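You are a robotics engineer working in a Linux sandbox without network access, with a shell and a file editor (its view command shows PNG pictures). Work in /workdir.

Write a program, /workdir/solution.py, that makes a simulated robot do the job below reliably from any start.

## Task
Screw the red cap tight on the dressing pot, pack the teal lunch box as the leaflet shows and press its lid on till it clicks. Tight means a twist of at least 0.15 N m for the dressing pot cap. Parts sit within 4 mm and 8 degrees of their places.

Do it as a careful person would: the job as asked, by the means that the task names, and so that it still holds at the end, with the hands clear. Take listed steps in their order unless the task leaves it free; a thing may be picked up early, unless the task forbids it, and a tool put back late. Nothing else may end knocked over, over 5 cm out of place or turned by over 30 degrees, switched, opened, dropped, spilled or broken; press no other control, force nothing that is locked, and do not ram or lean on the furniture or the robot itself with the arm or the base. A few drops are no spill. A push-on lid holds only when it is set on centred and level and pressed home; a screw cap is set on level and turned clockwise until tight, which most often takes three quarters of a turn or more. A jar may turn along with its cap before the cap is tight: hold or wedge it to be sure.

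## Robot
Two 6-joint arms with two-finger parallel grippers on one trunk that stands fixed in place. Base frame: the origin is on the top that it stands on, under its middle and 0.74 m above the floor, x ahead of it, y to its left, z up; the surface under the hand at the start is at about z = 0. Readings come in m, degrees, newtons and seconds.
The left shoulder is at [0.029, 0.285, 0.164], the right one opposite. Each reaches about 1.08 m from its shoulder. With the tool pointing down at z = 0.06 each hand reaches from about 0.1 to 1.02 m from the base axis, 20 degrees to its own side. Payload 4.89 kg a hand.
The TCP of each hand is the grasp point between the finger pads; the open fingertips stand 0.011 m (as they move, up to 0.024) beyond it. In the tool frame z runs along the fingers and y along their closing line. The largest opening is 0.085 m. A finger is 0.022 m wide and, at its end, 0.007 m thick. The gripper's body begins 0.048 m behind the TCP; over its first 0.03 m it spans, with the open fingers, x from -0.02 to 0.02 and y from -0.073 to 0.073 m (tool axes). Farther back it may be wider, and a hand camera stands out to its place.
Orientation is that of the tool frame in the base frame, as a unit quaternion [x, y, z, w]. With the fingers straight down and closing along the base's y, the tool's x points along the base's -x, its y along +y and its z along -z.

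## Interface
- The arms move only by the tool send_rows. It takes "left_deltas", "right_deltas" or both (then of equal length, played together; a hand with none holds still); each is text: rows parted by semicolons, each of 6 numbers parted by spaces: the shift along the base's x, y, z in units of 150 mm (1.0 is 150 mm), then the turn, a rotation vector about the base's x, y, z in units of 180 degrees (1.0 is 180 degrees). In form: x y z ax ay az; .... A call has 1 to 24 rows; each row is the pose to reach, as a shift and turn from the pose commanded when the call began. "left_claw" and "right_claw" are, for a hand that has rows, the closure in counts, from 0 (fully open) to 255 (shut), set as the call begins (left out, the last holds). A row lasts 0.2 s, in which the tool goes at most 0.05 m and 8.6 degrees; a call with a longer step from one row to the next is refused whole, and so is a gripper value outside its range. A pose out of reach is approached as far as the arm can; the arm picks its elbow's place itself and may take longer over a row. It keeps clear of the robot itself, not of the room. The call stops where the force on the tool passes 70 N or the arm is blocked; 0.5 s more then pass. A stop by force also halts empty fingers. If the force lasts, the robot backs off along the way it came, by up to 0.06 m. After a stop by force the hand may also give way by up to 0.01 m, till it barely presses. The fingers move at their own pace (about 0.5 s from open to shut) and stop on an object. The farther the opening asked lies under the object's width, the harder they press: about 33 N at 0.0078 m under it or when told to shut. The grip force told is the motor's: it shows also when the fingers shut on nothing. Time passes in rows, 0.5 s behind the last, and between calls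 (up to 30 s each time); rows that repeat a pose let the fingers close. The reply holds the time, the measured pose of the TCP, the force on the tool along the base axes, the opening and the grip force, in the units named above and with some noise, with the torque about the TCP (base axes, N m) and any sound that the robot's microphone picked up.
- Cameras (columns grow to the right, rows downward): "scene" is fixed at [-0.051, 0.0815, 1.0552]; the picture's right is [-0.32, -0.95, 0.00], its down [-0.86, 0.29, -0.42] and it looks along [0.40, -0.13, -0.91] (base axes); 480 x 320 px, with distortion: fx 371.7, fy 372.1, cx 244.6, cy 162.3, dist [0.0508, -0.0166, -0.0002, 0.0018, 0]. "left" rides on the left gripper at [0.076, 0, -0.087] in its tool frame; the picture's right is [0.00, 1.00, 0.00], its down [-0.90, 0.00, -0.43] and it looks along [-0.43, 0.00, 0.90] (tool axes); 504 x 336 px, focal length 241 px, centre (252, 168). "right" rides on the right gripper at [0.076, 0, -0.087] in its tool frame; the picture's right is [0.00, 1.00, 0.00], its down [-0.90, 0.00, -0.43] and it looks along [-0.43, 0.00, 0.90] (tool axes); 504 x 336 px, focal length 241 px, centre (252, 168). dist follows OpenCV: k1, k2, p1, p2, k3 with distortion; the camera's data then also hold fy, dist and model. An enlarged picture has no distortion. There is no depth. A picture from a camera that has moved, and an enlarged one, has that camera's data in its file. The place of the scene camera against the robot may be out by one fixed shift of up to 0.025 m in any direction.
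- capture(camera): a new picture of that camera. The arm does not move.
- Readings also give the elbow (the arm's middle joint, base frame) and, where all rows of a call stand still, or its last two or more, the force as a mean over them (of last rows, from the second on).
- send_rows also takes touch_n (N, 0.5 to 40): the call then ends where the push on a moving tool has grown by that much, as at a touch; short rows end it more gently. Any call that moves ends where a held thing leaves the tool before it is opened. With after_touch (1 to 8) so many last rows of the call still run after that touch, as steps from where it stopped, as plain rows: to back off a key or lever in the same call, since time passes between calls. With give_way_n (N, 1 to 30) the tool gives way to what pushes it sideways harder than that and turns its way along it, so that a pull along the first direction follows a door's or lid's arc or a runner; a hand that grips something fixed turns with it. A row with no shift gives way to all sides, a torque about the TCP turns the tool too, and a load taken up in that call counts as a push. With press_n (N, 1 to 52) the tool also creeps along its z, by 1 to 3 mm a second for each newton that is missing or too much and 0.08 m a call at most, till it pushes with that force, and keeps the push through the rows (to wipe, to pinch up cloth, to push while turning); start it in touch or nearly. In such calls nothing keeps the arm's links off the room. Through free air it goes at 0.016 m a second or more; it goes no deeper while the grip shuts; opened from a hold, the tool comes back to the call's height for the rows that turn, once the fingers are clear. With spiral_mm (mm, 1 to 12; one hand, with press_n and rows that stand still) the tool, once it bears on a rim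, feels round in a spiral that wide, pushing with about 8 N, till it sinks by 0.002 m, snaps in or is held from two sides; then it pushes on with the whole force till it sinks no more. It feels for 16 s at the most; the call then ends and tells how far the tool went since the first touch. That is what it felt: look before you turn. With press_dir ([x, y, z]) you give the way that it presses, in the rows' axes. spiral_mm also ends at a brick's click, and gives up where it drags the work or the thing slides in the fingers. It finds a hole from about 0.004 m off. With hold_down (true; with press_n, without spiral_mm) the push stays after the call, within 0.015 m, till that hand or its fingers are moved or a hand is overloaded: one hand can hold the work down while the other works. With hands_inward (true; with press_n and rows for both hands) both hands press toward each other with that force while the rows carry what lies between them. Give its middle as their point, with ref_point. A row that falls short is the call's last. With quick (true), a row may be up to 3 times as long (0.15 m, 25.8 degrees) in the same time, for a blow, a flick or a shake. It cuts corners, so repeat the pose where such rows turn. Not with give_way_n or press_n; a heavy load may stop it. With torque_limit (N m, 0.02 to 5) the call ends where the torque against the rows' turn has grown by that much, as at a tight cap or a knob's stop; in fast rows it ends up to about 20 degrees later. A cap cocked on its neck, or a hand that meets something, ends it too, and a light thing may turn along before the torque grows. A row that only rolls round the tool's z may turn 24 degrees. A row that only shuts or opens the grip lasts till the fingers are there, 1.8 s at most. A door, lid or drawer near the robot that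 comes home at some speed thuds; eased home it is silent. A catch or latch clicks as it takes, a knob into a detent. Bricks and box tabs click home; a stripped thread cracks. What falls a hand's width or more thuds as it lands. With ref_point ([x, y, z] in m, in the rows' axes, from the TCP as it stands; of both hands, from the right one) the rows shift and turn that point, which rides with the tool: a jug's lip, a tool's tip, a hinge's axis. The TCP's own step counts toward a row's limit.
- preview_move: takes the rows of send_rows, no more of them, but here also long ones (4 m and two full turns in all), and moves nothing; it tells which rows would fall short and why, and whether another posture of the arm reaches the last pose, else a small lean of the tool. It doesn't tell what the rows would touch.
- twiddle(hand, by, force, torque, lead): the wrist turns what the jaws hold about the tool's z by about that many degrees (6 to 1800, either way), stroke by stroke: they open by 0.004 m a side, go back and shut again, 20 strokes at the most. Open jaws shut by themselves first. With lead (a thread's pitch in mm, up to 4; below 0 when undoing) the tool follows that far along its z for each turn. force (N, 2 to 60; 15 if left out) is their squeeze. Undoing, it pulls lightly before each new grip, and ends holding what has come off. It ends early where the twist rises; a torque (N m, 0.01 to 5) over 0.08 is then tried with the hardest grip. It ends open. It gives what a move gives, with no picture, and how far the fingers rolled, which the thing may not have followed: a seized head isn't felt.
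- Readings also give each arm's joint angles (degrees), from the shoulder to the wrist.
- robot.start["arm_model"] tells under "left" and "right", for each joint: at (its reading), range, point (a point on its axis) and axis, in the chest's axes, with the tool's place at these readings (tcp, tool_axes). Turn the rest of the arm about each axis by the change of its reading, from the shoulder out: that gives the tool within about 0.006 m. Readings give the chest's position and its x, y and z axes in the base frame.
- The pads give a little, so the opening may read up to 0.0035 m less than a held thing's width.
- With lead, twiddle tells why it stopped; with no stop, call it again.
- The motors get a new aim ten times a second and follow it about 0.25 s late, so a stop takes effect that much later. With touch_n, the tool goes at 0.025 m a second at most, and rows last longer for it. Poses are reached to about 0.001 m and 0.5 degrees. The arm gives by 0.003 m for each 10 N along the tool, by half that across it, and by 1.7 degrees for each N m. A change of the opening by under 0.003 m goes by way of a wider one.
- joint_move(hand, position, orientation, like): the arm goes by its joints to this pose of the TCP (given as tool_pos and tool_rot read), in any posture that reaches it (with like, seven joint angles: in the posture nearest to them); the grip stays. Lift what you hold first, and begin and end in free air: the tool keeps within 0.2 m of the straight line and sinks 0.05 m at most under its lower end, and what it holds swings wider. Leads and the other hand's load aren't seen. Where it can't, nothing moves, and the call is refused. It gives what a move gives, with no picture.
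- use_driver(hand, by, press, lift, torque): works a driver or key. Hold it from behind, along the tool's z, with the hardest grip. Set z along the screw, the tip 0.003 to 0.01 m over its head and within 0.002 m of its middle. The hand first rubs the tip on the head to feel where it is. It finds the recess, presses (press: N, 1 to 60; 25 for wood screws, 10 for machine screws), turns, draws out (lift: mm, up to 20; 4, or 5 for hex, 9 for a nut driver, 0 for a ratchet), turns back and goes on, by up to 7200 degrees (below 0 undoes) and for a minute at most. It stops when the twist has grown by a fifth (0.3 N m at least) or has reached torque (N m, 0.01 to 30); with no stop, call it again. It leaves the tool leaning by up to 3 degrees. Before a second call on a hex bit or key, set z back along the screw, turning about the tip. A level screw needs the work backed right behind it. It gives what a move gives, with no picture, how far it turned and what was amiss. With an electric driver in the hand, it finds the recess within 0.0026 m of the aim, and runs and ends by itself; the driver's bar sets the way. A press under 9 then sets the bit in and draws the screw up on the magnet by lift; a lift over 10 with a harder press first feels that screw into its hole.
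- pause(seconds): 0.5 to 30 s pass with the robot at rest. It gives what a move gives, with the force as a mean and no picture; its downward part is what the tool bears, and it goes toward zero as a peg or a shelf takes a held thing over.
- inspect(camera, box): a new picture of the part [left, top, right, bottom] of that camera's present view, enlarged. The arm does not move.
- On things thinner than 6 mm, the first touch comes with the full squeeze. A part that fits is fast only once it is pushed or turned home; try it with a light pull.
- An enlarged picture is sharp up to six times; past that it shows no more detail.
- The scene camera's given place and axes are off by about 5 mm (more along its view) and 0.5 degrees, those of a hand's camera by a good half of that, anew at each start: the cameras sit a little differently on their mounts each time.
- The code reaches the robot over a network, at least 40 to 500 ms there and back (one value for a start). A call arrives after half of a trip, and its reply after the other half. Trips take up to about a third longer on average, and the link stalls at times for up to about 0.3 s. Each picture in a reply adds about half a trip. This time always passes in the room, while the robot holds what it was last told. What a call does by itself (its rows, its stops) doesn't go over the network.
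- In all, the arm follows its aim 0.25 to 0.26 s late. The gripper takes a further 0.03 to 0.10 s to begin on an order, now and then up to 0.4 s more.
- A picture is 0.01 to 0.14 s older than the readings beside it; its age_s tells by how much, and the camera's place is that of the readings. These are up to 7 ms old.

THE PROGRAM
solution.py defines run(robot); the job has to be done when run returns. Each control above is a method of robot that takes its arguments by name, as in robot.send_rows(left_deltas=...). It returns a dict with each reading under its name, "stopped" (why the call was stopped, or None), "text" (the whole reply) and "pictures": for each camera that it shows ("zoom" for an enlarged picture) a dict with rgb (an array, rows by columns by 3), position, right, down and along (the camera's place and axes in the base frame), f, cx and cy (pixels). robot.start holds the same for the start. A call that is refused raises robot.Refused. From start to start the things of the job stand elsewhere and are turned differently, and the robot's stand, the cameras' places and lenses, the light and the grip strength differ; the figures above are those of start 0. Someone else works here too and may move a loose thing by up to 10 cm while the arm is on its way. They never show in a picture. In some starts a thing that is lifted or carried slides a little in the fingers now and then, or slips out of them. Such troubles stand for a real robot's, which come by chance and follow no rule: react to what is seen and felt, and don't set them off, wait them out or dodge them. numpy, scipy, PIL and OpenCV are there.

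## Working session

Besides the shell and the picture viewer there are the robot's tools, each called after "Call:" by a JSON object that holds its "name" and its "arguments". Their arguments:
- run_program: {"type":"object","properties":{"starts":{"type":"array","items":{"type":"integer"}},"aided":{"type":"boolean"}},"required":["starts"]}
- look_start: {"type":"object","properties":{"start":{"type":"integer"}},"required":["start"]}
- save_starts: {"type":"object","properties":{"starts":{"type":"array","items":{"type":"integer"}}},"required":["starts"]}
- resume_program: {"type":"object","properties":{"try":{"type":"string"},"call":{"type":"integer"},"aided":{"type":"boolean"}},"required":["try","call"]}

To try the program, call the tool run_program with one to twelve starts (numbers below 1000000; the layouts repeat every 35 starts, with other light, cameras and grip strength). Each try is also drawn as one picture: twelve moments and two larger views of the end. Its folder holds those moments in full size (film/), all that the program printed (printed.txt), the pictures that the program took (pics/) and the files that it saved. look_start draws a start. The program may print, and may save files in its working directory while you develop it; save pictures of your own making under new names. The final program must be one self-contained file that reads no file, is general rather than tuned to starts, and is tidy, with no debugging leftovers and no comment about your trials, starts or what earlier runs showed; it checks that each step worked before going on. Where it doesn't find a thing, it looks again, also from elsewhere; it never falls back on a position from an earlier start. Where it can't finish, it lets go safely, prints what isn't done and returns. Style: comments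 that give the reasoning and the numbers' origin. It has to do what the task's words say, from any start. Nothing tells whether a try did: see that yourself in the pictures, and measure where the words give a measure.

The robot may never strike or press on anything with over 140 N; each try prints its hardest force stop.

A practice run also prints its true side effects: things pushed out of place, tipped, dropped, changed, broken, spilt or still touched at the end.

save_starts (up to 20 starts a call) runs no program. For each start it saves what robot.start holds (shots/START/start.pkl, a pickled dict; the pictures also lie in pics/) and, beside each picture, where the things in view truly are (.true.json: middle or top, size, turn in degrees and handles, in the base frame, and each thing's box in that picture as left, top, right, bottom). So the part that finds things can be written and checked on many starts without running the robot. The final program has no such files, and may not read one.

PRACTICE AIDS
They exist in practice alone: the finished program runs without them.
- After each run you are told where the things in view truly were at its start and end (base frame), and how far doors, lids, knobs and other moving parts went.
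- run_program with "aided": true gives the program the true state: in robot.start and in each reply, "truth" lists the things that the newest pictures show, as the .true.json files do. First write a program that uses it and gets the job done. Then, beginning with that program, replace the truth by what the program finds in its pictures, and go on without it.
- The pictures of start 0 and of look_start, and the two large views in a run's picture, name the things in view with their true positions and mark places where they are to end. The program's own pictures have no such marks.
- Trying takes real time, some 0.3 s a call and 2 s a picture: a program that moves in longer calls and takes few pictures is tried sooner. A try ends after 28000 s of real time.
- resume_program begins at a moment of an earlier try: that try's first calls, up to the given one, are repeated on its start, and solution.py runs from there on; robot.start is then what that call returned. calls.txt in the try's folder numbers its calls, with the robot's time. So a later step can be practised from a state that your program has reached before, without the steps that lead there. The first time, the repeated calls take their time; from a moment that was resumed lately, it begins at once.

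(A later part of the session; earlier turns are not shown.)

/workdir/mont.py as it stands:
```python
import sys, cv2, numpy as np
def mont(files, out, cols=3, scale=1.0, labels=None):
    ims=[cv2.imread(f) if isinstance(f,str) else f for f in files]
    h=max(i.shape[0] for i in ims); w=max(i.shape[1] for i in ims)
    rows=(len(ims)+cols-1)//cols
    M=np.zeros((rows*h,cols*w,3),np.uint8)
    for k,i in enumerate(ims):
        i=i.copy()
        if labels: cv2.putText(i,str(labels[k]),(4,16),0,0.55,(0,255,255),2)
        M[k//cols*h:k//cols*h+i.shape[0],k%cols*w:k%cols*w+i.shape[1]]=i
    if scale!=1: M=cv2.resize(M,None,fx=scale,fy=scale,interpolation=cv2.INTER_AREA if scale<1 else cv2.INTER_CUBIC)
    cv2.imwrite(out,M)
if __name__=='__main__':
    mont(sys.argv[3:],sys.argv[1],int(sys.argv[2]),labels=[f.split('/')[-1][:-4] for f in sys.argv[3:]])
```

```bash
cd /workdir; cat src/30_vision.py src/35_spot.py
```

```text
# ---------------------------------------------------------------------------------------------
# Seeing

PICTURE_SIZE = np.array([504, 336])
FOCAL_LENGTH = 240.9
# The stated place of a hand camera in the tool frame; its axes are right, down and along.
CAMERA = np.array([[0, -0.9027, -0.4303, 0.076], [1, 0, 0, 0], [0, -0.4303, 0.9027, -0.087], [0, 0, 0, 1]])
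# A line of sight 12 degrees above the picture's middle passes well clear of the fingers.
SIGHT = CAMERA[:3, :3] @ [0, -np.sin(np.radians(12)), np.cos(np.radians(12))]

# Each camera's colour cast is taken out by bringing the table's wood to this mix of red, green
# and blue.  Wood then has a hue of about 33 degrees and a saturation under 0.55.
WOOD = np.array([1.23, 1.0, 0.71], np.float32)
# colour: (hue, half the spread of hues, least saturation)
COLOURS = {'teal': (175, 28, 0.26), 'blue': (216, 14, 0.42), 'green': (98, 28, 0.33),
           'red': (358, 14, 0.42), 'yellow': (50, 10, 0.55), 'orange': (22, 10, 0.61)}


def ramp(values, middle, width):
    return np.clip((values - middle) / width + 0.5, 0, 1)


def colour_share(rgb, colour):
    """From 0 to 1: how surely each pixel has the colour."""
    if colour == 'handle':
        return 1 - colour_share(rgb, 'teal')
    hue, saturation, value = np.moveaxis(cv2.cvtColor(rgb, cv2.COLOR_RGB2HSV), -1, 0)
    if colour == 'bright':      # cream stands out most in blue
        light = np.log(rgb[..., 2] + 10)
        return ramp(light - cv2.GaussianBlur(light, (0, 0), 6), 0, 0.8)
    if colour == 'grey':        # here wood counts against it, and other colours may lie on top
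        wood = ramp(14 - np.abs(hue - 32), 0, 4) * ramp(saturation, 0.31, 0.06)
        return (1 + ramp(-saturation, -0.28, 0.08) - wood) / 2
    middle, spread, least = COLOURS[colour]
    return (ramp(spread - np.abs((hue - middle + 180) % 360 - 180), 0, 5)
            * ramp(saturation, least, 0.14) * ramp(value, 16, 12))


def wood_balance(rgb):
    """Gains for a camera, from a picture whose middle shows mostly table."""
    rgb = rgb[:, 110:-110].astype(np.float32)
    hue, saturation, value = np.moveaxis(cv2.cvtColor(rgb, cv2.COLOR_RGB2HSV), -1, 0)
    wood = rgb[(hue > 10) & (hue < 60) & (saturation > 0.25) & (value > 50) & (value < 250)]
    if len(wood) < 1000:
        raise Trouble('the table is not in view')
    return WOOD / np.median(wood / wood[:, 1:2], axis=0)


class View:
    """A picture of a hand camera, with the camera's pose and the robot's links that were in the way."""

    def __init__(self, hand, picture=None):
        self.hand = hand
        self.stated = hand.pose @ CAMERA
        self.focal, self.centre = FOCAL_LENGTH, PICTURE_SIZE / 2
        if picture is None:
            return
        # The picture's axes have more digits than the tool's reading, but its position is a
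        # millimetre or two off, while the tool's is true.
        self.stated[:3, :3] = np.array([picture['right'], picture['down'], picture['along']]).T
        self.stated[:3, 3] = hand.pose[:3, 3] - (self.stated @ inverse(CAMERA))[:3, :3] @ -CAMERA[:3, 3]
        self.focal, self.centre = picture['f'], np.array([picture['cx'], picture['cy']]) - 0.5
        if hand.gains is None:
            hand.gains = wood_balance(picture['rgb'])
        self.rgb = cv2.GaussianBlur(picture['rgb'].astype(np.float32), (0, 0), 0.6) * hand.gains
        links = np.vstack([MAST] + [arm_foot_balls(h.side) for h in (hand, hand.other)]
                          + [h.balls(h.pose[None], bare=True)[0] for h in (hand, hand.other)])
        self.links = links[np.linalg.norm(links[:, :3] - self.stated[:3, 3], axis=1) > links[:, 3] + 0.02]

    @property
    def camera(self):
        return self.stated @ self.hand.mount

    def project(self, points):
        local = apply(inverse(self.camera), points)
        return local[..., :2] / np.maximum(local[..., 2:], 1e-3) * self.focal + self.centre

    def pixel_size(self, points):
        return apply(inverse(self.camera), points)[..., 2] / self.focal

    def shows(self, points, border=3):
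        """Whether points lie in the picture and not behind a part of the robot."""
        pixels = self.project(points)
        inside = ((pixels > border) & (pixels < PICTURE_SIZE - 1 - border)).all(-1)
        rays, links = points[inside] - self.camera[:3, 3], self.links[:, :3] - self.camera[:3, 3]
        length = np.linalg.norm(rays, axis=1, keepdims=True)
        along = np.clip((rays / length) @ links.T, 0, length)
        squares = (links ** 2).sum(1) - 2 * along * ((rays / length) @ links.T) + along ** 2
        inside[inside] = (squares > (self.links[:, 3] + 0.0015) ** 2).all(1)
        return inside

    def covers(self, part, pose, points, margin=2):
        """Whether points fall within the part's outline in the picture."""
        corners = apply(pose, part.hull)
        corners = corners[self.pixel_size(corners) > 0]
        if len(corners) < 3:
            return np.zeros(len(points), bool)
        outline = cv2.convexHull(self.project(corners).astype(np.float32))[:, 0]
        outward = unit((np.roll(outline, -1, 0) - outline)[:, ::-1] * [1, -1])
        return (self.project(points) @ outward.T - (outline * outward).sum(1) < margin).all(1)

    def sample(self, pixels, image=None):
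        pixels = pixels.clip(-10, 1000).astype(np.float32)
        return cv2.remap(self.rgb if image is None else image, pixels[..., 0], pixels[..., 1],
                         cv2.INTER_LINEAR, borderMode=cv2.BORDER_REPLICATE)


def outline_points(view, part, pose):
    """For each piece: its colour, points on its outline (part frame) and the outward directions."""
    hulls = []
    for _, points in part.pieces:
        pixels = view.project(apply(pose, points))
        order = cv2.convexHull(pixels.astype(np.float32), returnPoints=False)[:, 0]
        hulls.append((points[order], pixels[order]))
    for (colour, _), (points, pixels) in zip(part.pieces, hulls):
        sides = np.roll(pixels, -1, 0) - pixels
        ends = np.append(0, np.cumsum(np.linalg.norm(sides, axis=1)))
        spots = np.linspace(0, ends[-1], int(np.clip(ends[-1] / 4, 16, 120)), endpoint=False)
        side = np.searchsorted(ends, spots, side='right') - 1
        share = ((spots - ends[side]) / np.diff(ends)[side])[:, None]
        spots = points[side] * (1 - share) + np.roll(points, -1, 0)[side] * share
        outward = unit(sides[side][:, ::-1] * [1, -1])
        keep = spots[:, 2] > part.trusted_above
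        for (other_colour, _), (_, other) in zip(part.pieces, hulls):
            if other is not pixels and colour != 'handle' and other_colour != 'handle':
                keep &= [cv2.pointPolygonTest(other.astype(np.float32), tuple(pixel), True) < -1
                         for pixel in view.project(apply(pose, spots))]
        yield colour, spots[keep], outward[keep]


def find_steps(view, colour, pixels, outward, reach):
    """Along each outward line, where the colour ends: (offset in pixels, whether it was found)."""
    offsets = np.arange(-np.ceil(reach) - 4, np.ceil(reach) + 4.1, 0.5)
    lines = view.sample(pixels[:, None] + offsets[:, None] * outward[:, None])
    total = np.cumsum(colour_share(lines, colour), axis=1)
    step = (2 * total[:, 8:-8] - total[:, :-16] - total[:, 16:]) / 8
    best = (step * (1 - 0.3 * (offsets[8:-8] / (reach + 1)) ** 2)).argmax(1)
    rows = np.arange(len(best))
    # The edge lies where the blur has mixed the colours of its two sides half and half.
    window = lines[rows[:, None], best[:, None] + np.arange(2, 16)]
    inner, outer = window[:, :2].mean(1, keepdims=True), window[:, -2:].mean(1, keepdims=True)
    mix = ((window - outer) * (inner - outer)).sum(2) / (((inner - outer) ** 2).sum(2) + 1e-6)
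    return offsets[best + 2] - 0.25 + 0.5 * np.clip(mix, 0, 1).sum(1), step[rows, best] > 0.4


def find_ridges(view, pixels, across, half_width, reach):
    """Along each line, the middle of a bright stripe: (offset in pixels, its contrast)."""
    fine = 4        # samples in half a stripe
    step = np.maximum(half_width, 0.9)[:, None] / fine
    count = int(np.ceil(reach / np.median(step))) + 1
    offsets = np.arange(-count - 2 * fine, count + 2 * fine + 1) * step
    lines = np.mean([view.sample(pixels[:, None] + offsets[..., None] * across[:, None]
                                 + slide * across[:, None, ::-1] * [1, -1]) for slide in (-2, 0, 2)], axis=0)
    light = np.log(lines[..., 1] + 2 * lines[..., 2] + 30)
    stripe = np.concatenate([-np.ones(fine), [0], np.ones(2 * fine - 1) * 2 * fine / (2 * fine - 1), [0], -np.ones(fine)])[1:-1]
    stripe -= stripe.mean()
    contrast = ndimage.correlate1d(light, stripe / stripe.clip(0).sum(), axis=1)[:, 2 * fine:-2 * fine]
    best = (contrast * (1 - 0.4 * np.linspace(-1, 1, 2 * count + 1) ** 2))[:, 1:-1].argmax(1) + 1
    before, peak, after = (contrast[np.arange(len(best)), best + k] for k in (-1, 0, 1))
    between = np.clip((after - before) / (4 * peak - 2 * before - 2 * after + 1e-9), -1, 1)
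    return (best - count + between) * step[:, 0], peak


def find_edges(view, part, pose, reach):
    """Match the part's outline and ridges to the picture, within reach of where they should be.

    Returns the matched points (part frame), for each the plane through the camera on which the
    picture puts it (camera frame, scaled to give distances in pixels), and how many were tried."""
    lines = list(outline_points(view, part, pose))
    if len(part.ridges):
        points, across = [], []
        for start, end in part.ridges:
            count = int(np.linalg.norm(end - start) / 0.004)
            points.append(np.linspace(start, end, count))
            along = np.diff(view.project(apply(pose, [start, end])), axis=0)
            across.append(np.repeat(unit(along[:, ::-1] * [1, -1]), count, axis=0))
        lines.append((None, np.vstack(points), np.vstack(across)))
    matched, planes, tried = [np.zeros((0, 3))], [np.zeros((0, 3))], 0
    for colour, points, directions in lines:
        shown = view.shows(apply(pose, points))
        if not shown.any():
            continue
        points, directions = points[shown], directions[shown]
        pixels, size = view.project(apply(pose, points)), view.pixel_size(apply(pose, points))
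        pixel_reach = np.clip(reach / np.median(size), 2, 60)
        if colour is None:
            offsets, contrast = find_ridges(view, pixels, directions, WALL / 2 / size, pixel_reach)
            found = contrast > 0.06
        else:
            offsets, found = find_steps(view, colour, pixels, directions, pixel_reach)
        edge = ((pixels - view.centre) * directions).sum(1) + offsets
        matched.append(points[found])
        planes.append((np.column_stack([directions, -edge / view.focal]) / size[:, None])[found])
        tried += len(points)
    return np.vstack(matched), np.vstack(planes), tried


def nudge(six):
    """A small move: a shift, then a rotation vector in radians."""
    return shift(six[:3]) @ turn(np.degrees(six[3:]))


def spreads(x, y, z, about_x, about_y, about_z):
    return np.append([x, y, z], np.radians([about_x, about_y, about_z]))


# How far a fit may be expected to move a part from the first guess.
FREE = spreads(0.03, 0.03, 0.02, 15, 15, 20)
ON_THE_TABLE = spreads(0.03, 0.03, 1e-5, 0.002, 0.002, 20)
MOUNT = spreads(0.004, 0.004, 0.004, 0.4, 0.4, 0.4)
FAR_REACH = (0.016, 0.012, 0.007, 0.004, 0.002, 0.0012)
NEAR_REACH = (0.006, 0.003, 0.0015, 0.0012)


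class Fit:
    """The pose at which a part best matches some views, by robust least squares.

    spread tells how far it may differ from the guess, about the anchor (the part's middle if left
    out).  With a hand given, the place of that hand's camera is solved for too.  shares tells for
    each view what share of the edges in sight were found where the pose puts them."""

    def __init__(self, part, views, guess, spread=FREE, reaches=FAR_REACH, anchor=None, hand=None):
        anchor = guess @ shift(part.middle) if anchor is None else anchor
        stiffness = 1 / np.append(spread, MOUNT) ** 2
        moved = np.zeros(12)
        self.part, self.pose = part, guess
        for reach in reaches:
            edges = [find_edges(view, part, self.pose, reach) for view in views]
            for _ in range(4):
                normal, pull = np.diag(stiffness), -stiffness * moved
                for view, (points, planes, _) in zip(views, edges):
                    slopes, misses = self.misses(view, points, planes, anchor @ shift(moved[:3]))
                    slopes[:, 6:] *= view.hand is hand
                    tolerance = max(0.6, 0.25 * reach / view.pixel_size(self.pose[:3, 3]))
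                    # Neighbouring edge points share their errors, so each counts as good to a pixel.
                    weighted = slopes / (1 + (misses / tolerance) ** 2)[:, None] ** 1.5
                    normal, pull = normal + weighted.T @ slopes, pull - weighted.T @ misses
                change = np.linalg.solve(normal, pull)
                pivot = anchor @ shift(moved[:3])
                self.pose = pivot @ nudge(change[:6]) @ inverse(pivot) @ self.pose
                moved += change
                if hand is not None:
                    hand.mount = hand.mount @ nudge(change[6:])
        self.doubt = np.sqrt(np.diag(np.linalg.inv(normal)))[:6]
        self.hits = np.array([(np.abs(self.misses(view, points, planes, anchor)[1])
                               < max(1.0, 0.0008 / view.pixel_size(self.pose[:3, 3]))).sum()
                              for view, (points, planes, _) in zip(views, edges)])
        self.tried = np.array([tried for _, _, tried in edges])
        self.shares = self.hits / np.maximum(self.tried, 20)
        self.share = self.hits.sum() / max(self.tried.sum(), 20)

    def misses(self, view, points, planes, pivot):
        """By how many pixels each point misses its edge, and how that changes with the unknowns."""
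        world = apply(self.pose, points)
        in_camera, in_pivot = apply(inverse(view.camera), world), apply(inverse(pivot), world)
        normals = planes @ view.camera[:3, :3].T @ pivot[:3, :3]
        slopes = np.hstack([normals, np.cross(in_pivot, normals), -planes, -np.cross(in_camera, planes)])
        return slopes, (planes * in_camera).sum(1)


CELL = 0.0025       # of the maps of the table that are searched
WHOLE_TABLE = ([0.32, 0.0], [0.36, 0.70])


def colour_map(views, colour, points, covers):
    """The colour's share at a level grid of points; its mean share where no view shows them."""
    total, count = np.zeros(points.shape[:2], np.float32), np.zeros(points.shape[:2], np.float32)
    coarse = points[2::4, 2::4].reshape(-1, 3)
    for view in views:
        shown = view.shows(coarse)
        for part, pose in covers:
            shown &= ~view.covers(part, pose, coarse)
        shown = np.kron(shown.reshape(len(points) // 4, -1), np.ones((4, 4), np.float32))
        total += shown * view.sample(view.project(points), colour_share(view.rgb, colour))
        count += shown
    return (total - count * total.sum() / max(count.sum(), 1)) / np.maximum(count, 1)


def spot(part, views, area=WHOLE_TABLE, covers=(), yaws=None):
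    """Where, with its middle in an area (middle, half sizes), the part's pattern best matches the
    views: three times (score up to 1, level pose).  The (part, pose) in covers are blanked out."""
    reach = int(max(np.hypot(length + 2 * abs(x), width) for _, length, width, x in part.pattern) / 2 / CELL) + 1
    counts = (np.array(area[1]) / CELL + reach).astype(int) // 2 * 2 + 2
    grid = np.stack(np.meshgrid(*[np.arange(-n, n) * CELL for n in counts], indexing='ij'), -1)
    shares = colour_map(views, part.colour, np.insert(grid + area[0], 2, part.pattern_height, axis=2), covers)
    if yaws is None:
        yaws = np.arange(0, 360 / part.turns, 6 if part.size[0] > 0.1 else 15) if part.turns else [0]
    offsets = np.stack(np.meshgrid(*[np.arange(-reach, reach + 1) * CELL] * 2, indexing='ij'), -1)
    scores = []
    for yaw in yaws:
        local = offsets @ turn(Z * yaw)[:2, :2]
        weights = np.zeros(local.shape[:2])
        for weight, length, width, x in part.pattern:
            inside = ramp((np.array([length, width]) / 2 - np.abs(local - [x, 0])).min(-1), 0, CELL)
            weights += inside * (weight - weights)
        weights /= np.where(weights > 0, weights.clip(0).sum(), (-weights).clip(0).sum())
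        scores.append(cv2.filter2D(shares, -1, weights, borderType=cv2.BORDER_CONSTANT))
    best, turned = np.max(scores, 0), np.argmax(scores, 0)
    best[(np.abs(grid) > area[1]).any(-1)] = -1
    found = []
    for _ in range(3):
        cell = np.unravel_index(best.argmax(), best.shape)
        found.append((best[cell], shift([*(grid[cell] + area[0]), 0]) @ turn(Z * yaws[turned[cell]])))
        best[np.linalg.norm(grid - grid[cell], axis=-1) < 0.05] = -1
    return found
```

```bash
cd /workdir; cat src/40_body.py src/50_hand.py
```

```text
# ---------------------------------------------------------------------------------------------
# The robot's body: joint angles for a tool pose, and balls that fill its links

# Link sizes from robot.start["arm_model"].  The left arm is the mirror image of the right one.
ARM_FOOT = np.array([0.06, -0.42, 0.0])
SHOULDER_HEIGHT, UPPER_ARM, FOREARM, WRIST_LINK, WRIST_TO_TCP = 0.164, 0.425, 0.392, 0.100, 0.242
UPPER_ARM_OFFSET, FOREARM_OFFSET, WRIST_OFFSET = 0.138, 0.007, 0.134
# The joints' ranges, less a few degrees; joint 5 also keeps off its singular ends, and the
# elbow off the stretched arm.
JOINT_LOW = np.array([-165, -90, 14, -60, 20, -170])
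JOINT_HIGH = np.array([165, 107, 160, 268, 160, 170])
MIRROR = {'right': np.array([1.0, 1.0, 1.0]), 'left': np.array([1.0, -1.0, 1.0])}
FULL_OPENING = 0.085


def chain(start, end, radius, count):
    """Balls (x, y, z, radius) in a row; the ends may be arrays of points."""
    start, end = np.broadcast_arrays(np.asarray(start, float), np.asarray(end, float))
    share = np.linspace(0, 1, count)[:, None]
    centres = start[..., None, :] * (1 - share) + end[..., None, :] * share
    return np.concatenate([centres, np.full(centres.shape[:-1] + (1,), radius)], -1)


# The camera mast between the arms (foot, bracket, pole, head), triangulated from scene pictures.
MAST = np.vstack([chain([0, 0, 0.02], [0, 0, 0.07], 0.052, 2),
                  chain([0.05, 0, 0.11], [-0.1, 0, 0.11], 0.032, 6),
                  chain([0, 0, 0.12], [-0.167, 0, 0.77], 0.022, 22),
                  chain([-0.15, -0.04, 0.87], [-0.15, 0.04, 0.87], 0.08, 2)])


def arm_foot_balls(side):
    foot = ARM_FOOT * MIRROR[side]
    return np.vstack([chain(foot, foot, 0.078, 1), chain(foot + Z * 0.05, foot + Z * 0.18, 0.064, 4)])


def fingertip(opening):
    """How far the fingertips stand beyond the TCP.  Each finger swings on a 57.5 mm link, which
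    gives the stated 11 mm when open and 24 mm when nearly shut."""
    return 0.011 - 0.044 + np.sqrt(0.0575 ** 2 - (opening / 2 - 0.0057) ** 2)


def gripper_balls(opening):
    """The gripper and its camera in the tool frame, from the stated sizes."""
    half, tip = opening / 2, fingertip(opening)
    balls = [chain([0, 0, -0.14], [0, 0, -0.09], 0.041, 3),
             chain([0.05, 0, -0.105], [0.08, 0, -0.1], 0.028, 2)]
    for s in (-1, 1):
        # Each finger: (depth behind the tip, distance out from the pad's face, radius).
        for depth, out, radius in ((0.004, 0.0035, 0.004), (0.012, 0.004, 0.0045),
                                   (0.022, 0.006, 0.007), (0.035, 0.010, 0.011)):
            reach = 0.011 - radius
            balls.append(chain([-reach, s * (half + out), tip - depth],
                               [reach, s * (half + out), tip - depth], radius, 3 if reach > 0.005 else 2))
        balls.append(chain([0, s * (half + 0.017), tip - 0.053],
                           [0, s * (half / 2 + 0.03), tip - 0.095], 0.017, 3))
    return np.vstack(balls)


def place_balls(poses, balls):
    """Balls given in the tool frame, at each of the tool's poses."""
    centres = np.einsum('nij,bj->nbi', poses[:, :3, :3], balls[:, :3]) + poses[:, None, :3, 3]
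    return np.concatenate([centres, np.broadcast_to(balls[:, 3:], centres.shape[:2] + (1,))], -1)


def solve_arm(side, poses):
    """Closed-form joint angles of the elbow-up posture that the arms start in, for an array of
    tool poses.  Returns (angles, in reach, balls of the upper arm, balls of forearm and wrist)."""
    mirror = MIRROR[side]
    tool_x, tool_z = poses[:, :3, 0] * mirror, poses[:, :3, 2] * mirror
    wrist = poses[:, :3, 3] * mirror - WRIST_TO_TCP * tool_z
    from_foot = wrist - ARM_FOOT
    radius = np.hypot(from_foot[:, 0], from_foot[:, 1])
    pan = (np.arctan2(from_foot[:, 1], from_foot[:, 0])
           - np.arcsin(np.clip(WRIST_OFFSET / (radius + 1e-9), 0, 1)))
    ahead = np.stack([np.cos(pan), np.sin(pan), 0 * pan], 1)
    inward = np.cross(Z, ahead)
    link = unit(np.cross(tool_z, inward))
    wrist_root = wrist - WRIST_LINK * link
    out, up = ((wrist_root - ARM_FOOT) * ahead).sum(1), wrist_root[:, 2] - SHOULDER_HEIGHT
    bend = np.arccos(np.clip((out ** 2 + up ** 2 - UPPER_ARM ** 2 - FOREARM ** 2)
                             / (2 * UPPER_ARM * FOREARM), -1, 1))
    lift = np.arctan2(out, up) - np.arctan2(FOREARM * np.sin(bend), UPPER_ARM + FOREARM * np.cos(bend))
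    pitch = lift + bend + np.arctan2(link[:, 2], (link * ahead).sum(1))
    swing = np.arccos(np.clip((tool_z * inward).sum(1), -1, 1))
    roll = np.arctan2(-(tool_x * np.cross(tool_z, link)).sum(1), -(tool_x * link).sum(1))
    angles = np.degrees(np.stack([pan, lift, bend, pitch, swing, roll], 1))
    in_reach = (radius > WRIST_OFFSET + 0.02) & ((angles > JOINT_LOW) & (angles < JOINT_HIGH)).all(1)

    hub = ARM_FOOT + Z * SHOULDER_HEIGHT
    rise = UPPER_ARM * (np.sin(lift)[:, None] * ahead + np.cos(lift)[:, None] * Z)
    shoulder = hub + UPPER_ARM_OFFSET * inward
    elbow = hub + rise + FOREARM_OFFSET * inward
    forearm_end = wrist_root - (WRIST_OFFSET - FOREARM_OFFSET) * inward
    upper = np.concatenate([chain(hub + 0.06 * inward, shoulder + 0.015 * inward, 0.063, 3),
                            chain(shoulder, shoulder + rise, 0.054, 10),
                            chain(shoulder + rise + 0.015 * inward, elbow, 0.062, 4)], 1)
    lower = np.concatenate([chain(elbow, forearm_end, 0.044, 10)[:, 2:],
                            chain(forearm_end - 0.02 * inward, wrist_root, 0.045, 4),
                            chain(wrist_root - 0.02 * link, wrist, 0.045, 4),
                            chain(wrist - 0.02 * tool_z, wrist + 0.08 * tool_z, 0.044, 4)], 1)
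    mirror = np.append(mirror, 1)
    return angles, in_reach, upper * mirror, lower * mirror


def ball_gap(a, b):
    """For each pose, the least air between two sets of balls."""
    b = b if b.ndim == 3 else b[None]
    squares = ((a[..., :3] ** 2).sum(-1)[:, :, None] + (b[..., :3] ** 2).sum(-1)[:, None]
               - 2 * a[..., :3] @ b[..., :3].transpose(0, 2, 1))
    return (np.sqrt(np.maximum(squares, 0)) - a[:, :, None, 3] - b[:, None, :, 3]).min((1, 2))


def block_gap(balls, pose, half_size):
    """For each pose, the least air between balls and a block with its middle at the given pose."""
    beyond = np.abs(apply(inverse(pose), balls[..., :3])) - half_size
    distance = np.linalg.norm(np.maximum(beyond, 0), axis=-1) + np.minimum(beyond.max(-1), 0)
    return (distance - balls[..., 3]).min(-1)


# ---------------------------------------------------------------------------------------------
# Moving a hand

ROW_STEP, ROW_TURN = 0.04, 7.5      # a row may go 0.05 m and 8.6 degrees; this leaves a reserve
# The robot refuses poses nearer to its own links than about this (found with preview_move).
SELF_MARGIN, MAST_MARGIN = 0.036, 0.014
ARM_MARGIN = 0.03                   # air to the other arm
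WAY_MARGIN = 0.02                   # air to the things on the table while travelling


def subdivide(poses, step, angle):
    """Poses along straight legs through the given ones, at most a step and an angle apart."""
    result = []
    for start, end in zip(poses, poses[1:]):
        distance, rotation = gap(start, end)
        count = max(1, int(np.ceil(max(distance / step, rotation / angle))))
        result += [blend(start, end, (k + 1) / count) for k in range(count)]
    return np.array(result)


class Hand:
    """One arm with its gripper and camera."""

    def __init__(self, cell, side):
        self.cell, self.side = cell, side
        self.foot = ARM_FOOT * MIRROR[side]
        self.mount = np.eye(4)      # how the camera sits differently from its stated place
        self.gains = None           # the camera's colour balance
        self.load = None            # the part in the fingers ...
        self.load_pose = None       # ... and its pose in the tool frame

    def read(self, name):
        return np.array(self.cell.reading[f'{self.side}_{name}'], float)

    @property
    def pose(self):
        pose = shift(self.read('tool_pos'))
        pose[:3, :3] = Rotation.from_quat(self.read('tool_rot')).as_matrix()
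        return pose

    @property
    def opening(self):
        return float(self.read('opening'))

    @property
    def other(self):
        return self.cell.hands['left' if self.side == 'right' else 'right']

    # -- room to move

    def tool_balls(self, opening=None):
        balls = gripper_balls(self.opening if opening is None else opening)
        if self.load is not None:
            carried = place_balls(self.load_pose[None], self.load.balls)[0]
            balls = np.vstack([balls, carried])
        return balls

    def balls(self, poses, bare=False):
        _, _, upper, lower = solve_arm(self.side, poses)
        tool = gripper_balls(self.opening) if bare else self.tool_balls()
        return np.concatenate([upper, lower, place_balls(poses, tool)], 1)

    def air(self, poses, opening=None, skip=(), tool_balls=None):
        """For each pose: the air left over against the robot and the room, and the air to the
        table and its things.  The other arm's moving links are not counted: it can give way."""
        _, in_reach, upper, lower = solve_arm(self.side, poses)
        tool = place_balls(poses, self.tool_balls(opening) if tool_balls is None else tool_balls)
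        outer = np.concatenate([lower, tool], 1)
        whole = np.concatenate([upper, outer], 1)
        own = np.minimum(ball_gap(outer, np.vstack([arm_foot_balls(side) for side in MIRROR])),
                         ball_gap(outer[:, 12:], upper[:, :13]))
        near = np.minimum(ball_gap(whole, MAST), ball_gap(tool, lower[:, :8]) - 0.01)
        body = np.min([own - SELF_MARGIN, near - MAST_MARGIN, self.cell.table.wall_gap(whole)], 0)
        return np.where(in_reach, body, -1.0), self.cell.table.thing_gap(outer, skip)

    def describe(self, pose):
        """A pose as (bearing from the arm's foot, distance from it, height, yaw, lean x, lean y).
        Blending these swings the hand round its foot and keeps what it holds as level as it is."""
        offset = pose[:3, 3] - self.foot
        upright = pose @ turn(Y * 180)
        yaw = np.degrees(np.arctan2(upright[1, 0] - upright[0, 1], upright[0, 0] + upright[1, 1]))
        lean = turn_between(np.eye(4), turn(-Z * yaw) @ upright)
        return np.array([np.degrees(np.arctan2(offset[1], offset[0])), np.hypot(*offset[:2]),
                         offset[2], yaw, lean[0], lean[1]])

    def compose(self, values):
        bearing, distance, height, yaw = values[:4]
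        point = self.foot + [distance * np.cos(np.radians(bearing)), distance * np.sin(np.radians(bearing)), height]
        return shift(point) @ turn(Z * yaw) @ turn([values[4], values[5], 0]) @ turn(Y * 180)

    def routes(self, goal):
        """Ways to the goal that are clear of everything but the other arm, the plainest first."""
        start = self.pose
        first, last = self.describe(start), self.describe(goal)
        # Of the two ways round, the tool has to turn the one that keeps the last joint in range.
        joints = solve_arm(self.side, np.array([start, goal]))[0]
        expected = MIRROR[self.side][1] * ((joints[1, 0] - joints[0, 0]) - (joints[1, 5] - joints[0, 5]))
        last[3] += 360 * np.round((first[3] + expected - last[3]) / 360)
        body, things = self.air(np.array([start, goal]))
        least_body, least_things = min(0, body.min()) - 0.002, min(WAY_MARGIN, things.min()) - 0.002

        def changed(values, distance=None, height=None):
            values = values.copy()
            values[1] = values[1] if distance is None else distance
            values[2] = values[2] if height is None else max(values[2], height)
            return values

        for height, distance in itertools.product((None, 0.16, 0.22, 0.30, 0.40), (None, 0.42, 0.32, 0.52)):
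            stops = [first, changed(first, None, height)]
            if distance is not None:
                swung = changed(last, distance, height)
                swung[3:] = first[3:] + [last[0] - first[0], 0, 0]
                stops += [changed(first, distance, height), (swung + changed(last, distance, height)) / 2,
                          changed(last, distance, height)]
            stops += [changed(last, None, height), last]
            way = []
            for a, b in zip(stops, stops[1:]):
                coarse = np.array([self.compose(a + (b - a) * s) for s in np.linspace(0, 1, 9)])
                steps = np.array([gap(p, q) for p, q in zip(coarse, coarse[1:])]) / [ROW_STEP, ROW_TURN]
                count = int(np.ceil(8 * steps.max() - 1e-3))
                way += [self.compose(a + (b - a) * (k + 1) / count) for k in range(count)]
            way = np.array(way or [goal])
            body, things = self.air(way)
            if body.min() >= least_body and things.min() >= least_things:
                yield way

    def give_way(self, wanted):
        """Leave the room that the given balls fill.  Returns whether that could be done."""
        wanted = wanted.reshape(-1, 4)
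        if ball_gap(self.balls(self.pose[None]), wanted)[0] > ARM_MARGIN:
            return True
        inward = MIRROR[self.side][1]
        parks = np.array([self.compose([bearing * inward, distance, height, (bearing - 20) * inward, 0, 0])
                          for bearing in range(-60, 121, 20) for distance in (0.28, 0.4)
                          for height in (0.25, 0.4, 0.6)])
        body, things = self.air(parks)
        air = np.array([ball_gap(balls[None], wanted)[0] for balls in self.balls(parks)])
        cost = np.array([gap(self.pose, park)[0] for park in parks]) - 4 * np.minimum(air, 0.12)
        other = self.other.balls(self.other.pose[None])
        now = ball_gap(self.balls(self.pose[None]), other)[0]
        for k in np.argsort(cost):
            if body[k] > 0 and things[k] > WAY_MARGIN and air[k] > ARM_MARGIN:
                for way in self.routes(parks[k]):
                    if ball_gap(self.balls(way), other).min() > min(ARM_MARGIN, now) - 0.002:
                        self.follow(way)
                        return True
        return False

    # -- motion

    def send(self, rows, closure=None, **options):
        """One call of send_rows through the given poses.  The rows count from the commanded pose,
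        which differs from the read one by a nearly steady 1 to 3 mm; counting them from the read
        pose cancels that."""
        start = self.pose
        text = ';'.join(' '.join(f'{v:.5f}' for v in np.append((row[:3, 3] - start[:3, 3]) / 0.15,
                                                             turn_between(start, row) / 180))
                        for row in rows)
        if closure is not None:
            options[f'{self.side}_claw'] = int(closure)
        self.cell.reading = self.cell.robot.send_rows(**{f'{self.side}_deltas': text}, **options)
        return self.cell.reading['stopped']

    def follow(self, way, step=ROW_STEP, angle=ROW_TURN):
        """Move through free air along the given poses, and check that the hand got there."""
        rows = subdivide([self.pose] + list(way), step * 1.1, angle * 1.1)
        for piece in np.array_split(rows, int(np.ceil(len(rows) / 21))):   # under half a turn a call
            stopped = self.send(piece)
            if stopped or gap(self.pose, piece[-1])[0] > 0.01:
                raise Trouble(f'the {self.side} hand did not get through: {stopped or "it fell short"}')

    def go(self, goal, then=()):
        """Travel to a pose.  The other arm first clears the way, and the poses that follow it."""
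        for way in itertools.islice(self.routes(goal), 4):
            if self.other.give_way(self.balls(np.array(list(way[::-2]) + list(then)))):
                return self.follow(way)
        raise Trouble(f'there is no clear way for the {self.side} hand')

    def settle(self, goal):
        """Take out the last millimetre by short moves, which the arm makes truly."""
        for _ in range(3):
            distance, angle = gap(self.pose, goal)
            if distance < 0.0003 and angle < 0.2:
                break
            self.follow([goal])

    def set_opening(self, opening):
        self.send([self.pose], closure=np.clip(round(255 * (1 - opening / FULL_OPENING)), 0, 255))

    # -- pictures

    def picture(self, points=None):
        """A new picture of this hand's camera, enlarged round the given points if there are any."""
        if points is not None:
            pixels = View(self).project(points)
            low, high = pixels.min(0), pixels.max(0)
            # The enlargement keeps the 3:2 shape, and shows nothing more beyond six times.
            half = max(1.1 * (high - low)[0] / 2 + 6, 1.5 * (1.1 * (high - low)[1] / 2 + 6), 42)
            if half < 230:
                half = np.array([half, half / 1.5])
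                middle = np.clip((low + high) / 2, half, PICTURE_SIZE - half)
                box = [int(round(v)) for v in np.append(middle - half, middle + half)]
                return View(self, self.cell.robot.inspect(camera=self.side, box=box)['pictures']['zoom'])
        return View(self, self.cell.robot.capture(camera=self.side)['pictures'][self.side])

    def viewpoints(self, point, distance, leans=(0, 15, -15, -30), skip=()):
        """Clear poses from which the camera sees the point above the fingers, with the direction
        from the point to the camera for each."""
        poses = []
        for yaw, lean in itertools.product(range(0, 360, 20), leans):
            pose = pointing_down([0, 0, 0], yaw, lean)
            pose[:3, 3] = point - apply(pose, CAMERA[:3, 3] + distance * SIGHT)
            poses.append(pose)
        poses = np.array(poses)
        body, things = self.air(poses)
        cameras = (poses @ CAMERA)[:, :3, 3]
        sight = chain(point + (cameras - point) * 0.1, point + (cameras - point) * 0.7, 0.02, 8)
        fixed = np.vstack([MAST, arm_foot_balls('left'), arm_foot_balls('right')])
        free = np.minimum(ball_gap(sight, solve_arm(self.side, poses)[2]), ball_gap(sight, fixed))
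        good = (body > 0.005) & (things > WAY_MARGIN) & (free > 0)
        hidden = self.cell.table.thing_gap(sight, skip, floor=False) < 0
        if (good & ~hidden).sum() >= 6:
            good &= ~hidden
        return poses[good], unit(cameras - point)[good]

    def effort(self, pose):
        """About how many rows the way to a pose takes."""
        joints = solve_arm(self.side, np.array([self.pose, pose]))[0]
        return max(gap(self.pose, pose)[0] / ROW_STEP, np.abs(joints[1] - joints[0]).max() / ROW_TURN)

    def look_from(self, pose, point):
        """Go to a viewpoint, with the other arm out of the line of sight too."""
        self.go(pose)
        self.other.give_way(chain(point, (pose @ CAMERA)[:3, 3], 0.03, 8))
```

```bash
cd /workdir; cat exp_base.py e1.py e3.py; cat off.py t_spot.py
```

```text
import pickle, time
class Tab:
    def __init__(s): s.t={}
    def upd(s,r):
        for t in r.get('truth',[]): s.t[t['name']]=t
    def wall_gap(s,b):
        l=s.t.get('lunch box leaflet',{'centre':[.56,-.1]})['centre']
        return np.minimum(l[1]+0.64-b[...,1]-b[...,3],np.minimum(b[...,1]+0.8,l[0]+0.14-b[...,0])-b[...,3]).min(-1)
    def thing_gap(s,b,skip=(),floor=True):
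        g=[(b[...,2]-b[...,3]).min(-1)+(0 if floor else 1)]
        for n,t in s.t.items():
            if n in skip or 'board' in n: continue
            T=shift(t['centre'])@turn(Z*t['yaw']); h=np.array(t['size'])/2
            if 'leaflet' in n: T=T@shift([0,-0.008,0])@turn(-X*33); h=np.array([0.21,0.012,0.16])
            g.append(block_gap(b,T,h))
        return np.min(g,0)
class Cell: pass
_follow=Hand.follow
def follow(self,way,*a,**k):
    try: _follow(self,way,*a,**k)
    except Trouble as e:
        rows=subdivide([self.pose]+[way[-1]],1,100)
        print('FELL',self.side,self.pose[:3,3].round(3),way[-1][:3,3].round(3),self.read('joint angles'),np.round(self.air(self.pose[None]),3).ravel(),ball_gap(self.balls(self.pose[None]),self.other.balls(self.other.pose[None])).round(3),[l for l in self.cell.reading['text'].split('\n') if not l.startswith(('left_','right_','chest'))])
        raise
Hand.follow=follow
def run(robot):
    c=Cell(); c.robot=robot; c.reading=robot.start; c.table=Tab(); c.hands={s:Hand(c,s) for s in('left','right')}
np.set_printoptions(linewidth=200,suppress=True)
def setup(robot):
    c=Cell(); c.robot=robot; c.reading=robot.start; c.table=Tab(); c.hands={s:Hand(c,s) for s in('left','right')}
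    c.table.upd(robot.start); return c
def extra(r): return [l for l in r['text'].split('\n') if l and not l.startswith(('time','left_','right_','chest','left joints','right joints','stopped'))]
def show(h,tag=''):
    r=h.cell.reading; print(tag,h.side[0],(h.pose[:3,3]*1000).round(1),'yaw',round(yaw_of(h.pose@turn(Y*180)),1),'tilt',round(180-tilt_of(h.pose),1),'F',r[h.side+'_ft_force'],'T',r[h.side+'_wrist_torque'],'op',r[h.side+'_opening'],r[h.side+'_grip_force'],'t',r['time'],(r.get('stopped') or '')[:90],extra(r))
def see(c,h,names=()):
    r=c.robot.capture(camera=h.side); c.table.upd(r)
    print('  truth',[(n[-6:],)+tuple(c.table.t[n].get(k) for k in('centre','yaw','tilt','foot_top_z')) for n in names]) if names else 0
def rise(c):
    for h in c.hands.values(): h.follow([shift(Z*max(0,0.36-h.pose[2,3]))@h.pose])
    for side,s in(('left',1),('right',-1)): c.hands[side].go(pointing_down([0.32,0.24*s,0.38],0,22)); see(c,c.hands[side])
def run(robot):
    c=setup(robot); rise(c); h=c.hands['right']; T=c.table.t
    cap=np.array(T['dressing pot cap']['centre']); pot=np.array(T['dressing pot']['centre']); print(cap,pot)
    h.set_opening(0.065)
    G=np.array([pointing_down(pot+[0,0,0.005],y,l)@shift(-Z*0.003) for l in(-20,20) for y in range(-180,180,15)])
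    ok=np.minimum(h.air(G,skip=('dressing pot',))[0],h.air(G@shift(-Z*0.06))[0]); print(ok.max()); g=G[np.argmax(np.where(h.air(G,skip=('dressing pot',))[1]>0.003,ok,-1))]
    h.go(g@shift(-Z*0.06)); h.settle(g@shift(-Z*0.06)); h.follow([g]); show(h)
    h.send([h.pose],closure=255); show(h,'shut')
    h.follow([shift(Z*0.07)@g]); show(h,'lift')
    spot=np.array([0.42,-0.58,0]); g2=shift([spot[0]-pot[0],spot[1]-pot[1],-0.008])@g
    h.go(shift(Z*0.07)@g2); h.follow([shift(Z*0.005)@g2]); h.settle(shift(Z*0.005)@g2)
    h.send([shift(-Z*0.003)@g2],touch_n=4); show(h,'touch')
    h.set_opening(0.065); h.follow([shift(Z*0.08)@g2]); see(c,h,['dressing pot'])
    for k in range(2):
        cap=np.array(T['dressing pot cap']['centre']); g=pointing_down([cap[0],cap[1],0.003+fingertip(0.044)],60)
        h.go(shift(Z*0.07)@g); see(c,h)
    pot=np.array(T['dressing pot']['centre'])
    h.follow([shift(Z*0.02)@g]); h.settle(shift(Z*0.02)@g); h.follow([g]); show(h)
    h.send([h.pose],closure=255); show(h,'shut')
    h.follow([shift(Z*0.08)@g]); see(c,h,['dressing pot cap'])
    a=pointing_down([pot[0],pot[1],g[2,3]+0.06],110)
    h.follow([a]); h.settle(a); see(c,h,['dressing pot cap','dressing pot']); show(h)
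    robot.inspect(camera='right',box=[130,150,370,310])
    h.send([shift(-Z*0.025)@a],touch_n=4); show(h,'touch'); see(c,h,['dressing pot cap','dressing pot'])
    h.send([h.pose]*3,press_n=15); show(h,'press')
    for k in range(6):
        p=h.pose; h.send([p@turn(Z*10*(i+1)) for i in range(5)],press_n=15,torque_limit=0.3); show(h,'turn'); see(c,h,['dressing pot cap','dressing pot'])
    h.set_opening(0.06); h.follow([h.pose@turn(-Z*150)]); h.follow([h.pose@turn(-Z*150)]); h.send([h.pose],closure=255); show(h,'regrip')
    for f in (15,15,25,35,45):
        h.send([h.pose]*3,press_n=f); show(h,'press')
        p=h.pose; h.send([p@turn(Z*4*(i+1)) for i in range(10)],press_n=f,torque_limit=0.4); show(h,'turn'); see(c,h,['dressing pot cap','dressing pot'])
    h.set_opening(0.07); h.follow([shift(Z*0.08)@h.pose]); see(c,h,['dressing pot cap','dressing pot'])
def TP(t): return shift([t['centre'][0],t['centre'][1],t['centre'][2]-t['size'][2]/2])@turn(Z*t['yaw'])
def run(robot):
    c=setup(robot); rise(c); T=c.table.t
    def job(side,name,local,yaws,width,tipz,place,pyaws,gap0,low,after=0.004):
        h=c.hands[side]; h.set_opening(min(0.085,width+0.02))
        for k in range(2):
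            P=TP(T[name]); B=TP(T['teal lunch box']); best=None
            for y in yaws:
              for py in pyaws:
                G=pointing_down([local[0],local[1],tipz+fingertip(width)],y); g=P@G; q=B@shift(place)@turn(Z*py)@G
                a=h.air(np.array([g,shift(Z*0.1)@g,q,shift(Z*0.1)@q]))[0].min()
                if best is None or a>best[0]: best=a,g,G,py
            a,g,G,py=best; h.go(shift(Z*0.09)@g); see(c,h)
        h.follow([shift(Z*0.025)@g]); h.settle(shift(Z*0.025)@g); h.follow([g],step=0.01); h.send([h.pose],closure=255); show(h,name+' shut')
        h.follow([shift(Z*0.1)@g]); q=B@shift(place)@turn(Z*py)@G
        h.go(shift(Z*0.09)@q); h.settle(shift(Z*0.09)@q); see(c,h,[name])
        if name!='lunch box lid':
            t=T[name]; want=B@shift(place)@turn(Z*py); e=np.append(want[:2,3]-t['centre'][:2],0); print('corr',e*1000,(yaw_of(want)-t['yaw']+90)%180-90)
        h.follow([shift(Z*gap0)@q]); h.settle(shift(Z*gap0)@q); see(c,h,[name])
        h.send([blend(shift(Z*gap0)@q,shift(Z*low)@q,s) for s in np.linspace(0.1,1,10)],touch_n=4); show(h,'touch'); print('  above seat',((h.pose[2,3]-q[2,3])*1000).round(1)); see(c,h,[name])
        if name=='lunch box lid':
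            for f in (8,15,20,25,30,40,50):
                h.send([h.pose]*4,press_n=f); show(h,f'press {f}'); see(c,h,[name])
        else:
            h.follow([shift(Z*after)@h.pose])
        h.set_opening(h.opening+0.005); show(h,'open'); h.follow([shift(Z*0.1)@h.pose]); see(c,h,[name,'teal lunch box'])
        print('  in box',(apply(inverse(TP(T['teal lunch box'])),T[name]['centre'])*1000).round(1),'want',np.array(place)*1000)
    for args in (('left','ice brick',(0,0),(0,180),0.055,0.009,[-0.032,-0.0145,0.0035],(0,180),0.035,0),
                 ('left','salad tub',(0,0),(90,-90),0.003,0.026,[-0.032,-0.0144,0.0195],(0,180),0.055,-0.003,0),
                 ('right','dressing pot',(0,0),(0,90,180,270),0.042,0.036,[0.0666,0.0114,0.0035],(0,),0.035,0),
                 ('right','chickpea tub',(0,0),(0,180),0.046,0.049,[0.0665,-0.04025,0.0035],(0,180),0.04,0,0.002),
                 ('left','lunch fork',(0,0),(0,180),0.012,0.0,[0,0.0505,0.046],(0,),0.03,0,0.002),
                 ('right','lunch box lid',(0,0),(0,180),0.014,0.016,[0,0,0.056],(0,180),0.02,-0.005)):
        if args[1]=='dressing pot': continue
        try: job(*args)
        except Trouble as e: print('TROUBLE',e); h=c.hands[args[0]]; h.set_opening(0.07); h.follow([shift(Z*0.1)@h.pose])
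import glob,pickle,sys,time
exec(''.join(open(f).read() for f in sorted(glob.glob('/workdir/src/*.py'))))
from mont import mont
NAMES={'teal lunch box':BOX,'ice brick':ICE,'salad tub':SALAD,'chickpea tub':CHICKPEAS,'dressing pot':POT,'lunch fork':FORK,'dressing pot cap':CAP,'lunch box lid':LID}
class FakeCell: pass
def setpose(c,side,T,op):
    c.reading[side+'_tool_pos']=T[:3,3]; c.reading[side+'_tool_rot']=Rotation.from_matrix(T[:3,:3]).as_quat(); c.reading[side+'_opening']=op
def load(f):
    d=pickle.load(open(f,'rb')); c=FakeCell(); c.reading={}; c.hands={s:Hand(c,s) for s in('left','right')}
    for l in d['log']:
        h=c.hands[l['hand']]; setpose(c,h.side,l['pose'],l['opening']); setpose(c,h.other.side,l['other'],l.get('other_opening',0.085)); l['view']=View(h,l['pic'])
        if 'mount' in l: h.mount=l['mount']
    return c,d['log'],d.get('truth')
def tpose(t):
    p=NAMES[t['name']]; T=shift(t['centre'])@turn(Z*t['yaw'])
    if t['tilt']>60: T=T@turn(X*90)
    return T@shift(-p.middle)
def draw(v,part,pose,reach=0.0012,up=1):
    im=np.clip(v.rgb[:,:,::-1],0,255).astype(np.uint8).copy()
    if up>1: im=cv2.resize(im,None,fx=up,fy=up,interpolation=cv2.INTER_CUBIC)
    def dot(p,c): cv2.circle(im,(int(((p[0]+.5)*up-.5)*16),int(((p[1]+.5)*up-.5)*16)),14,c,-1,cv2.LINE_AA,4)
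    al=[p for _,p,_ in outline_points(v,part,pose)]+[np.linspace(a,b,20) for a,b in part.ridges]
    P=apply(pose,np.vstack(al))
    for p,s in zip(v.project(P).clip(-1e3,2e3),v.shows(P)): dot(p,(255,0,255) if s else (255,255,255))
    pts,pl,_=find_edges(v,part,pose,reach)
    if len(pts):
        m=(pl*apply(inverse(v.camera),apply(pose,pts))).sum(1)
        for p,e in zip(v.project(apply(pose,pts)),m): dot(p,(0,0,0) if abs(e)<max(1,0.0008/v.pixel_size(pose[:3,3])) else (0,0,255))
    return im
STARTS=(0,1,2,4,6,7,8,11,13,15,17,20)
def resid(v,part,pose,reach=0.002,k=12):
    im=np.clip(v.rgb[:,:,::-1],0,255).astype(np.uint8).copy()
    pts,pl,_=find_edges(v,part,pose,reach)
    if len(pts):
        m=(pl*apply(inverse(v.camera),apply(pose,pts))).sum(1)
        for p,e,n in zip(v.project(apply(pose,pts)),m,unit(pl[:,:2])):
            q=p-n*e*k; cv2.line(im,(int(p[0]*16),int(p[1]*16)),(int(q[0]*16),int(q[1]*16)),(0,0,255),1,cv2.LINE_AA,4); cv2.circle(im,(int(p[0]*16),int(p[1]*16)),10,(255,255,255),-1,cv2.LINE_AA,4)
    return im
exec(open('off.py').read())
np.set_printoptions(linewidth=250,suppress=True)
import re
TR={};cur=None
for line in open('v/starts.txt'):
    if line[0]!=' ': cur=TR.setdefault(int(line.split()[0]),{})
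    else:
        m=re.match(r'\s+(.*?) (\[.*?\]) (\[.*?\]) (\S+) (\S+)',line); cur[m[1].strip()]=(eval(m[2]),float(m[4]))
N=dict(NAMES); N.update({'grey lunch box b':BOARDS[0],'white lunch box':BOARDS[1],'lunch box leafle':LEAFLET})
R={}
for i in STARTS:
    c,L,tr=load(f'data/c{i}.pkl'); vs=[l['view'] for l in L if l['name']=='survey']; t0=time.time()
    blocks=[]
    for n,p in sorted(N.items(),key=lambda x:(x[1] is not LEAFLET,x[1] is not LID)):
        if p is LEAFLET: f=spot(p,vs,([0.5,0],[0.1,0.25]),yaws=np.arange(-6,7,2)); blocks=[(LEAFLET,f[0][1]@turn(Y*LEAFLET_LEAN))]
        elif p in BOARDS: f=spot(p,vs,([0.33,-0.3 if p is BOARDS[0] else 0.3],[0.2,0.25]),blocks,np.arange(-15,16,3))
        else: f=spot(p,vs,covers=blocks+([(LID,lid)] if p is BOX else []))
        if p is LID: lid=shift(Z*0.008)@f[0][1]
        t=TR[i].get(n) or next(((v['centre'],v['yaw']) for k,v in tr.items() if k.startswith(n)),None)
        ctr=np.array(t[0][:2])-([0.096,0] if p is LEAFLET else 0); per=360/p.turns if p.turns else 1e-6
        dy=(yaw_of(f[0][1])-t[1]-(90 if p is LEAFLET or p in BOARDS else 0)+per/2)%per-per/2
        R.setdefault(p.name,[]).append(f"{np.linalg.norm(f[0][1][:2,3]-ctr)*1000:.0f}/{dy:.0f}({f[0][0]:.2f},{f[1][0]:.2f})")
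print(time.time()-t0)
for k,v in R.items(): print(k[:8].ljust(8),' '.join(v))
```

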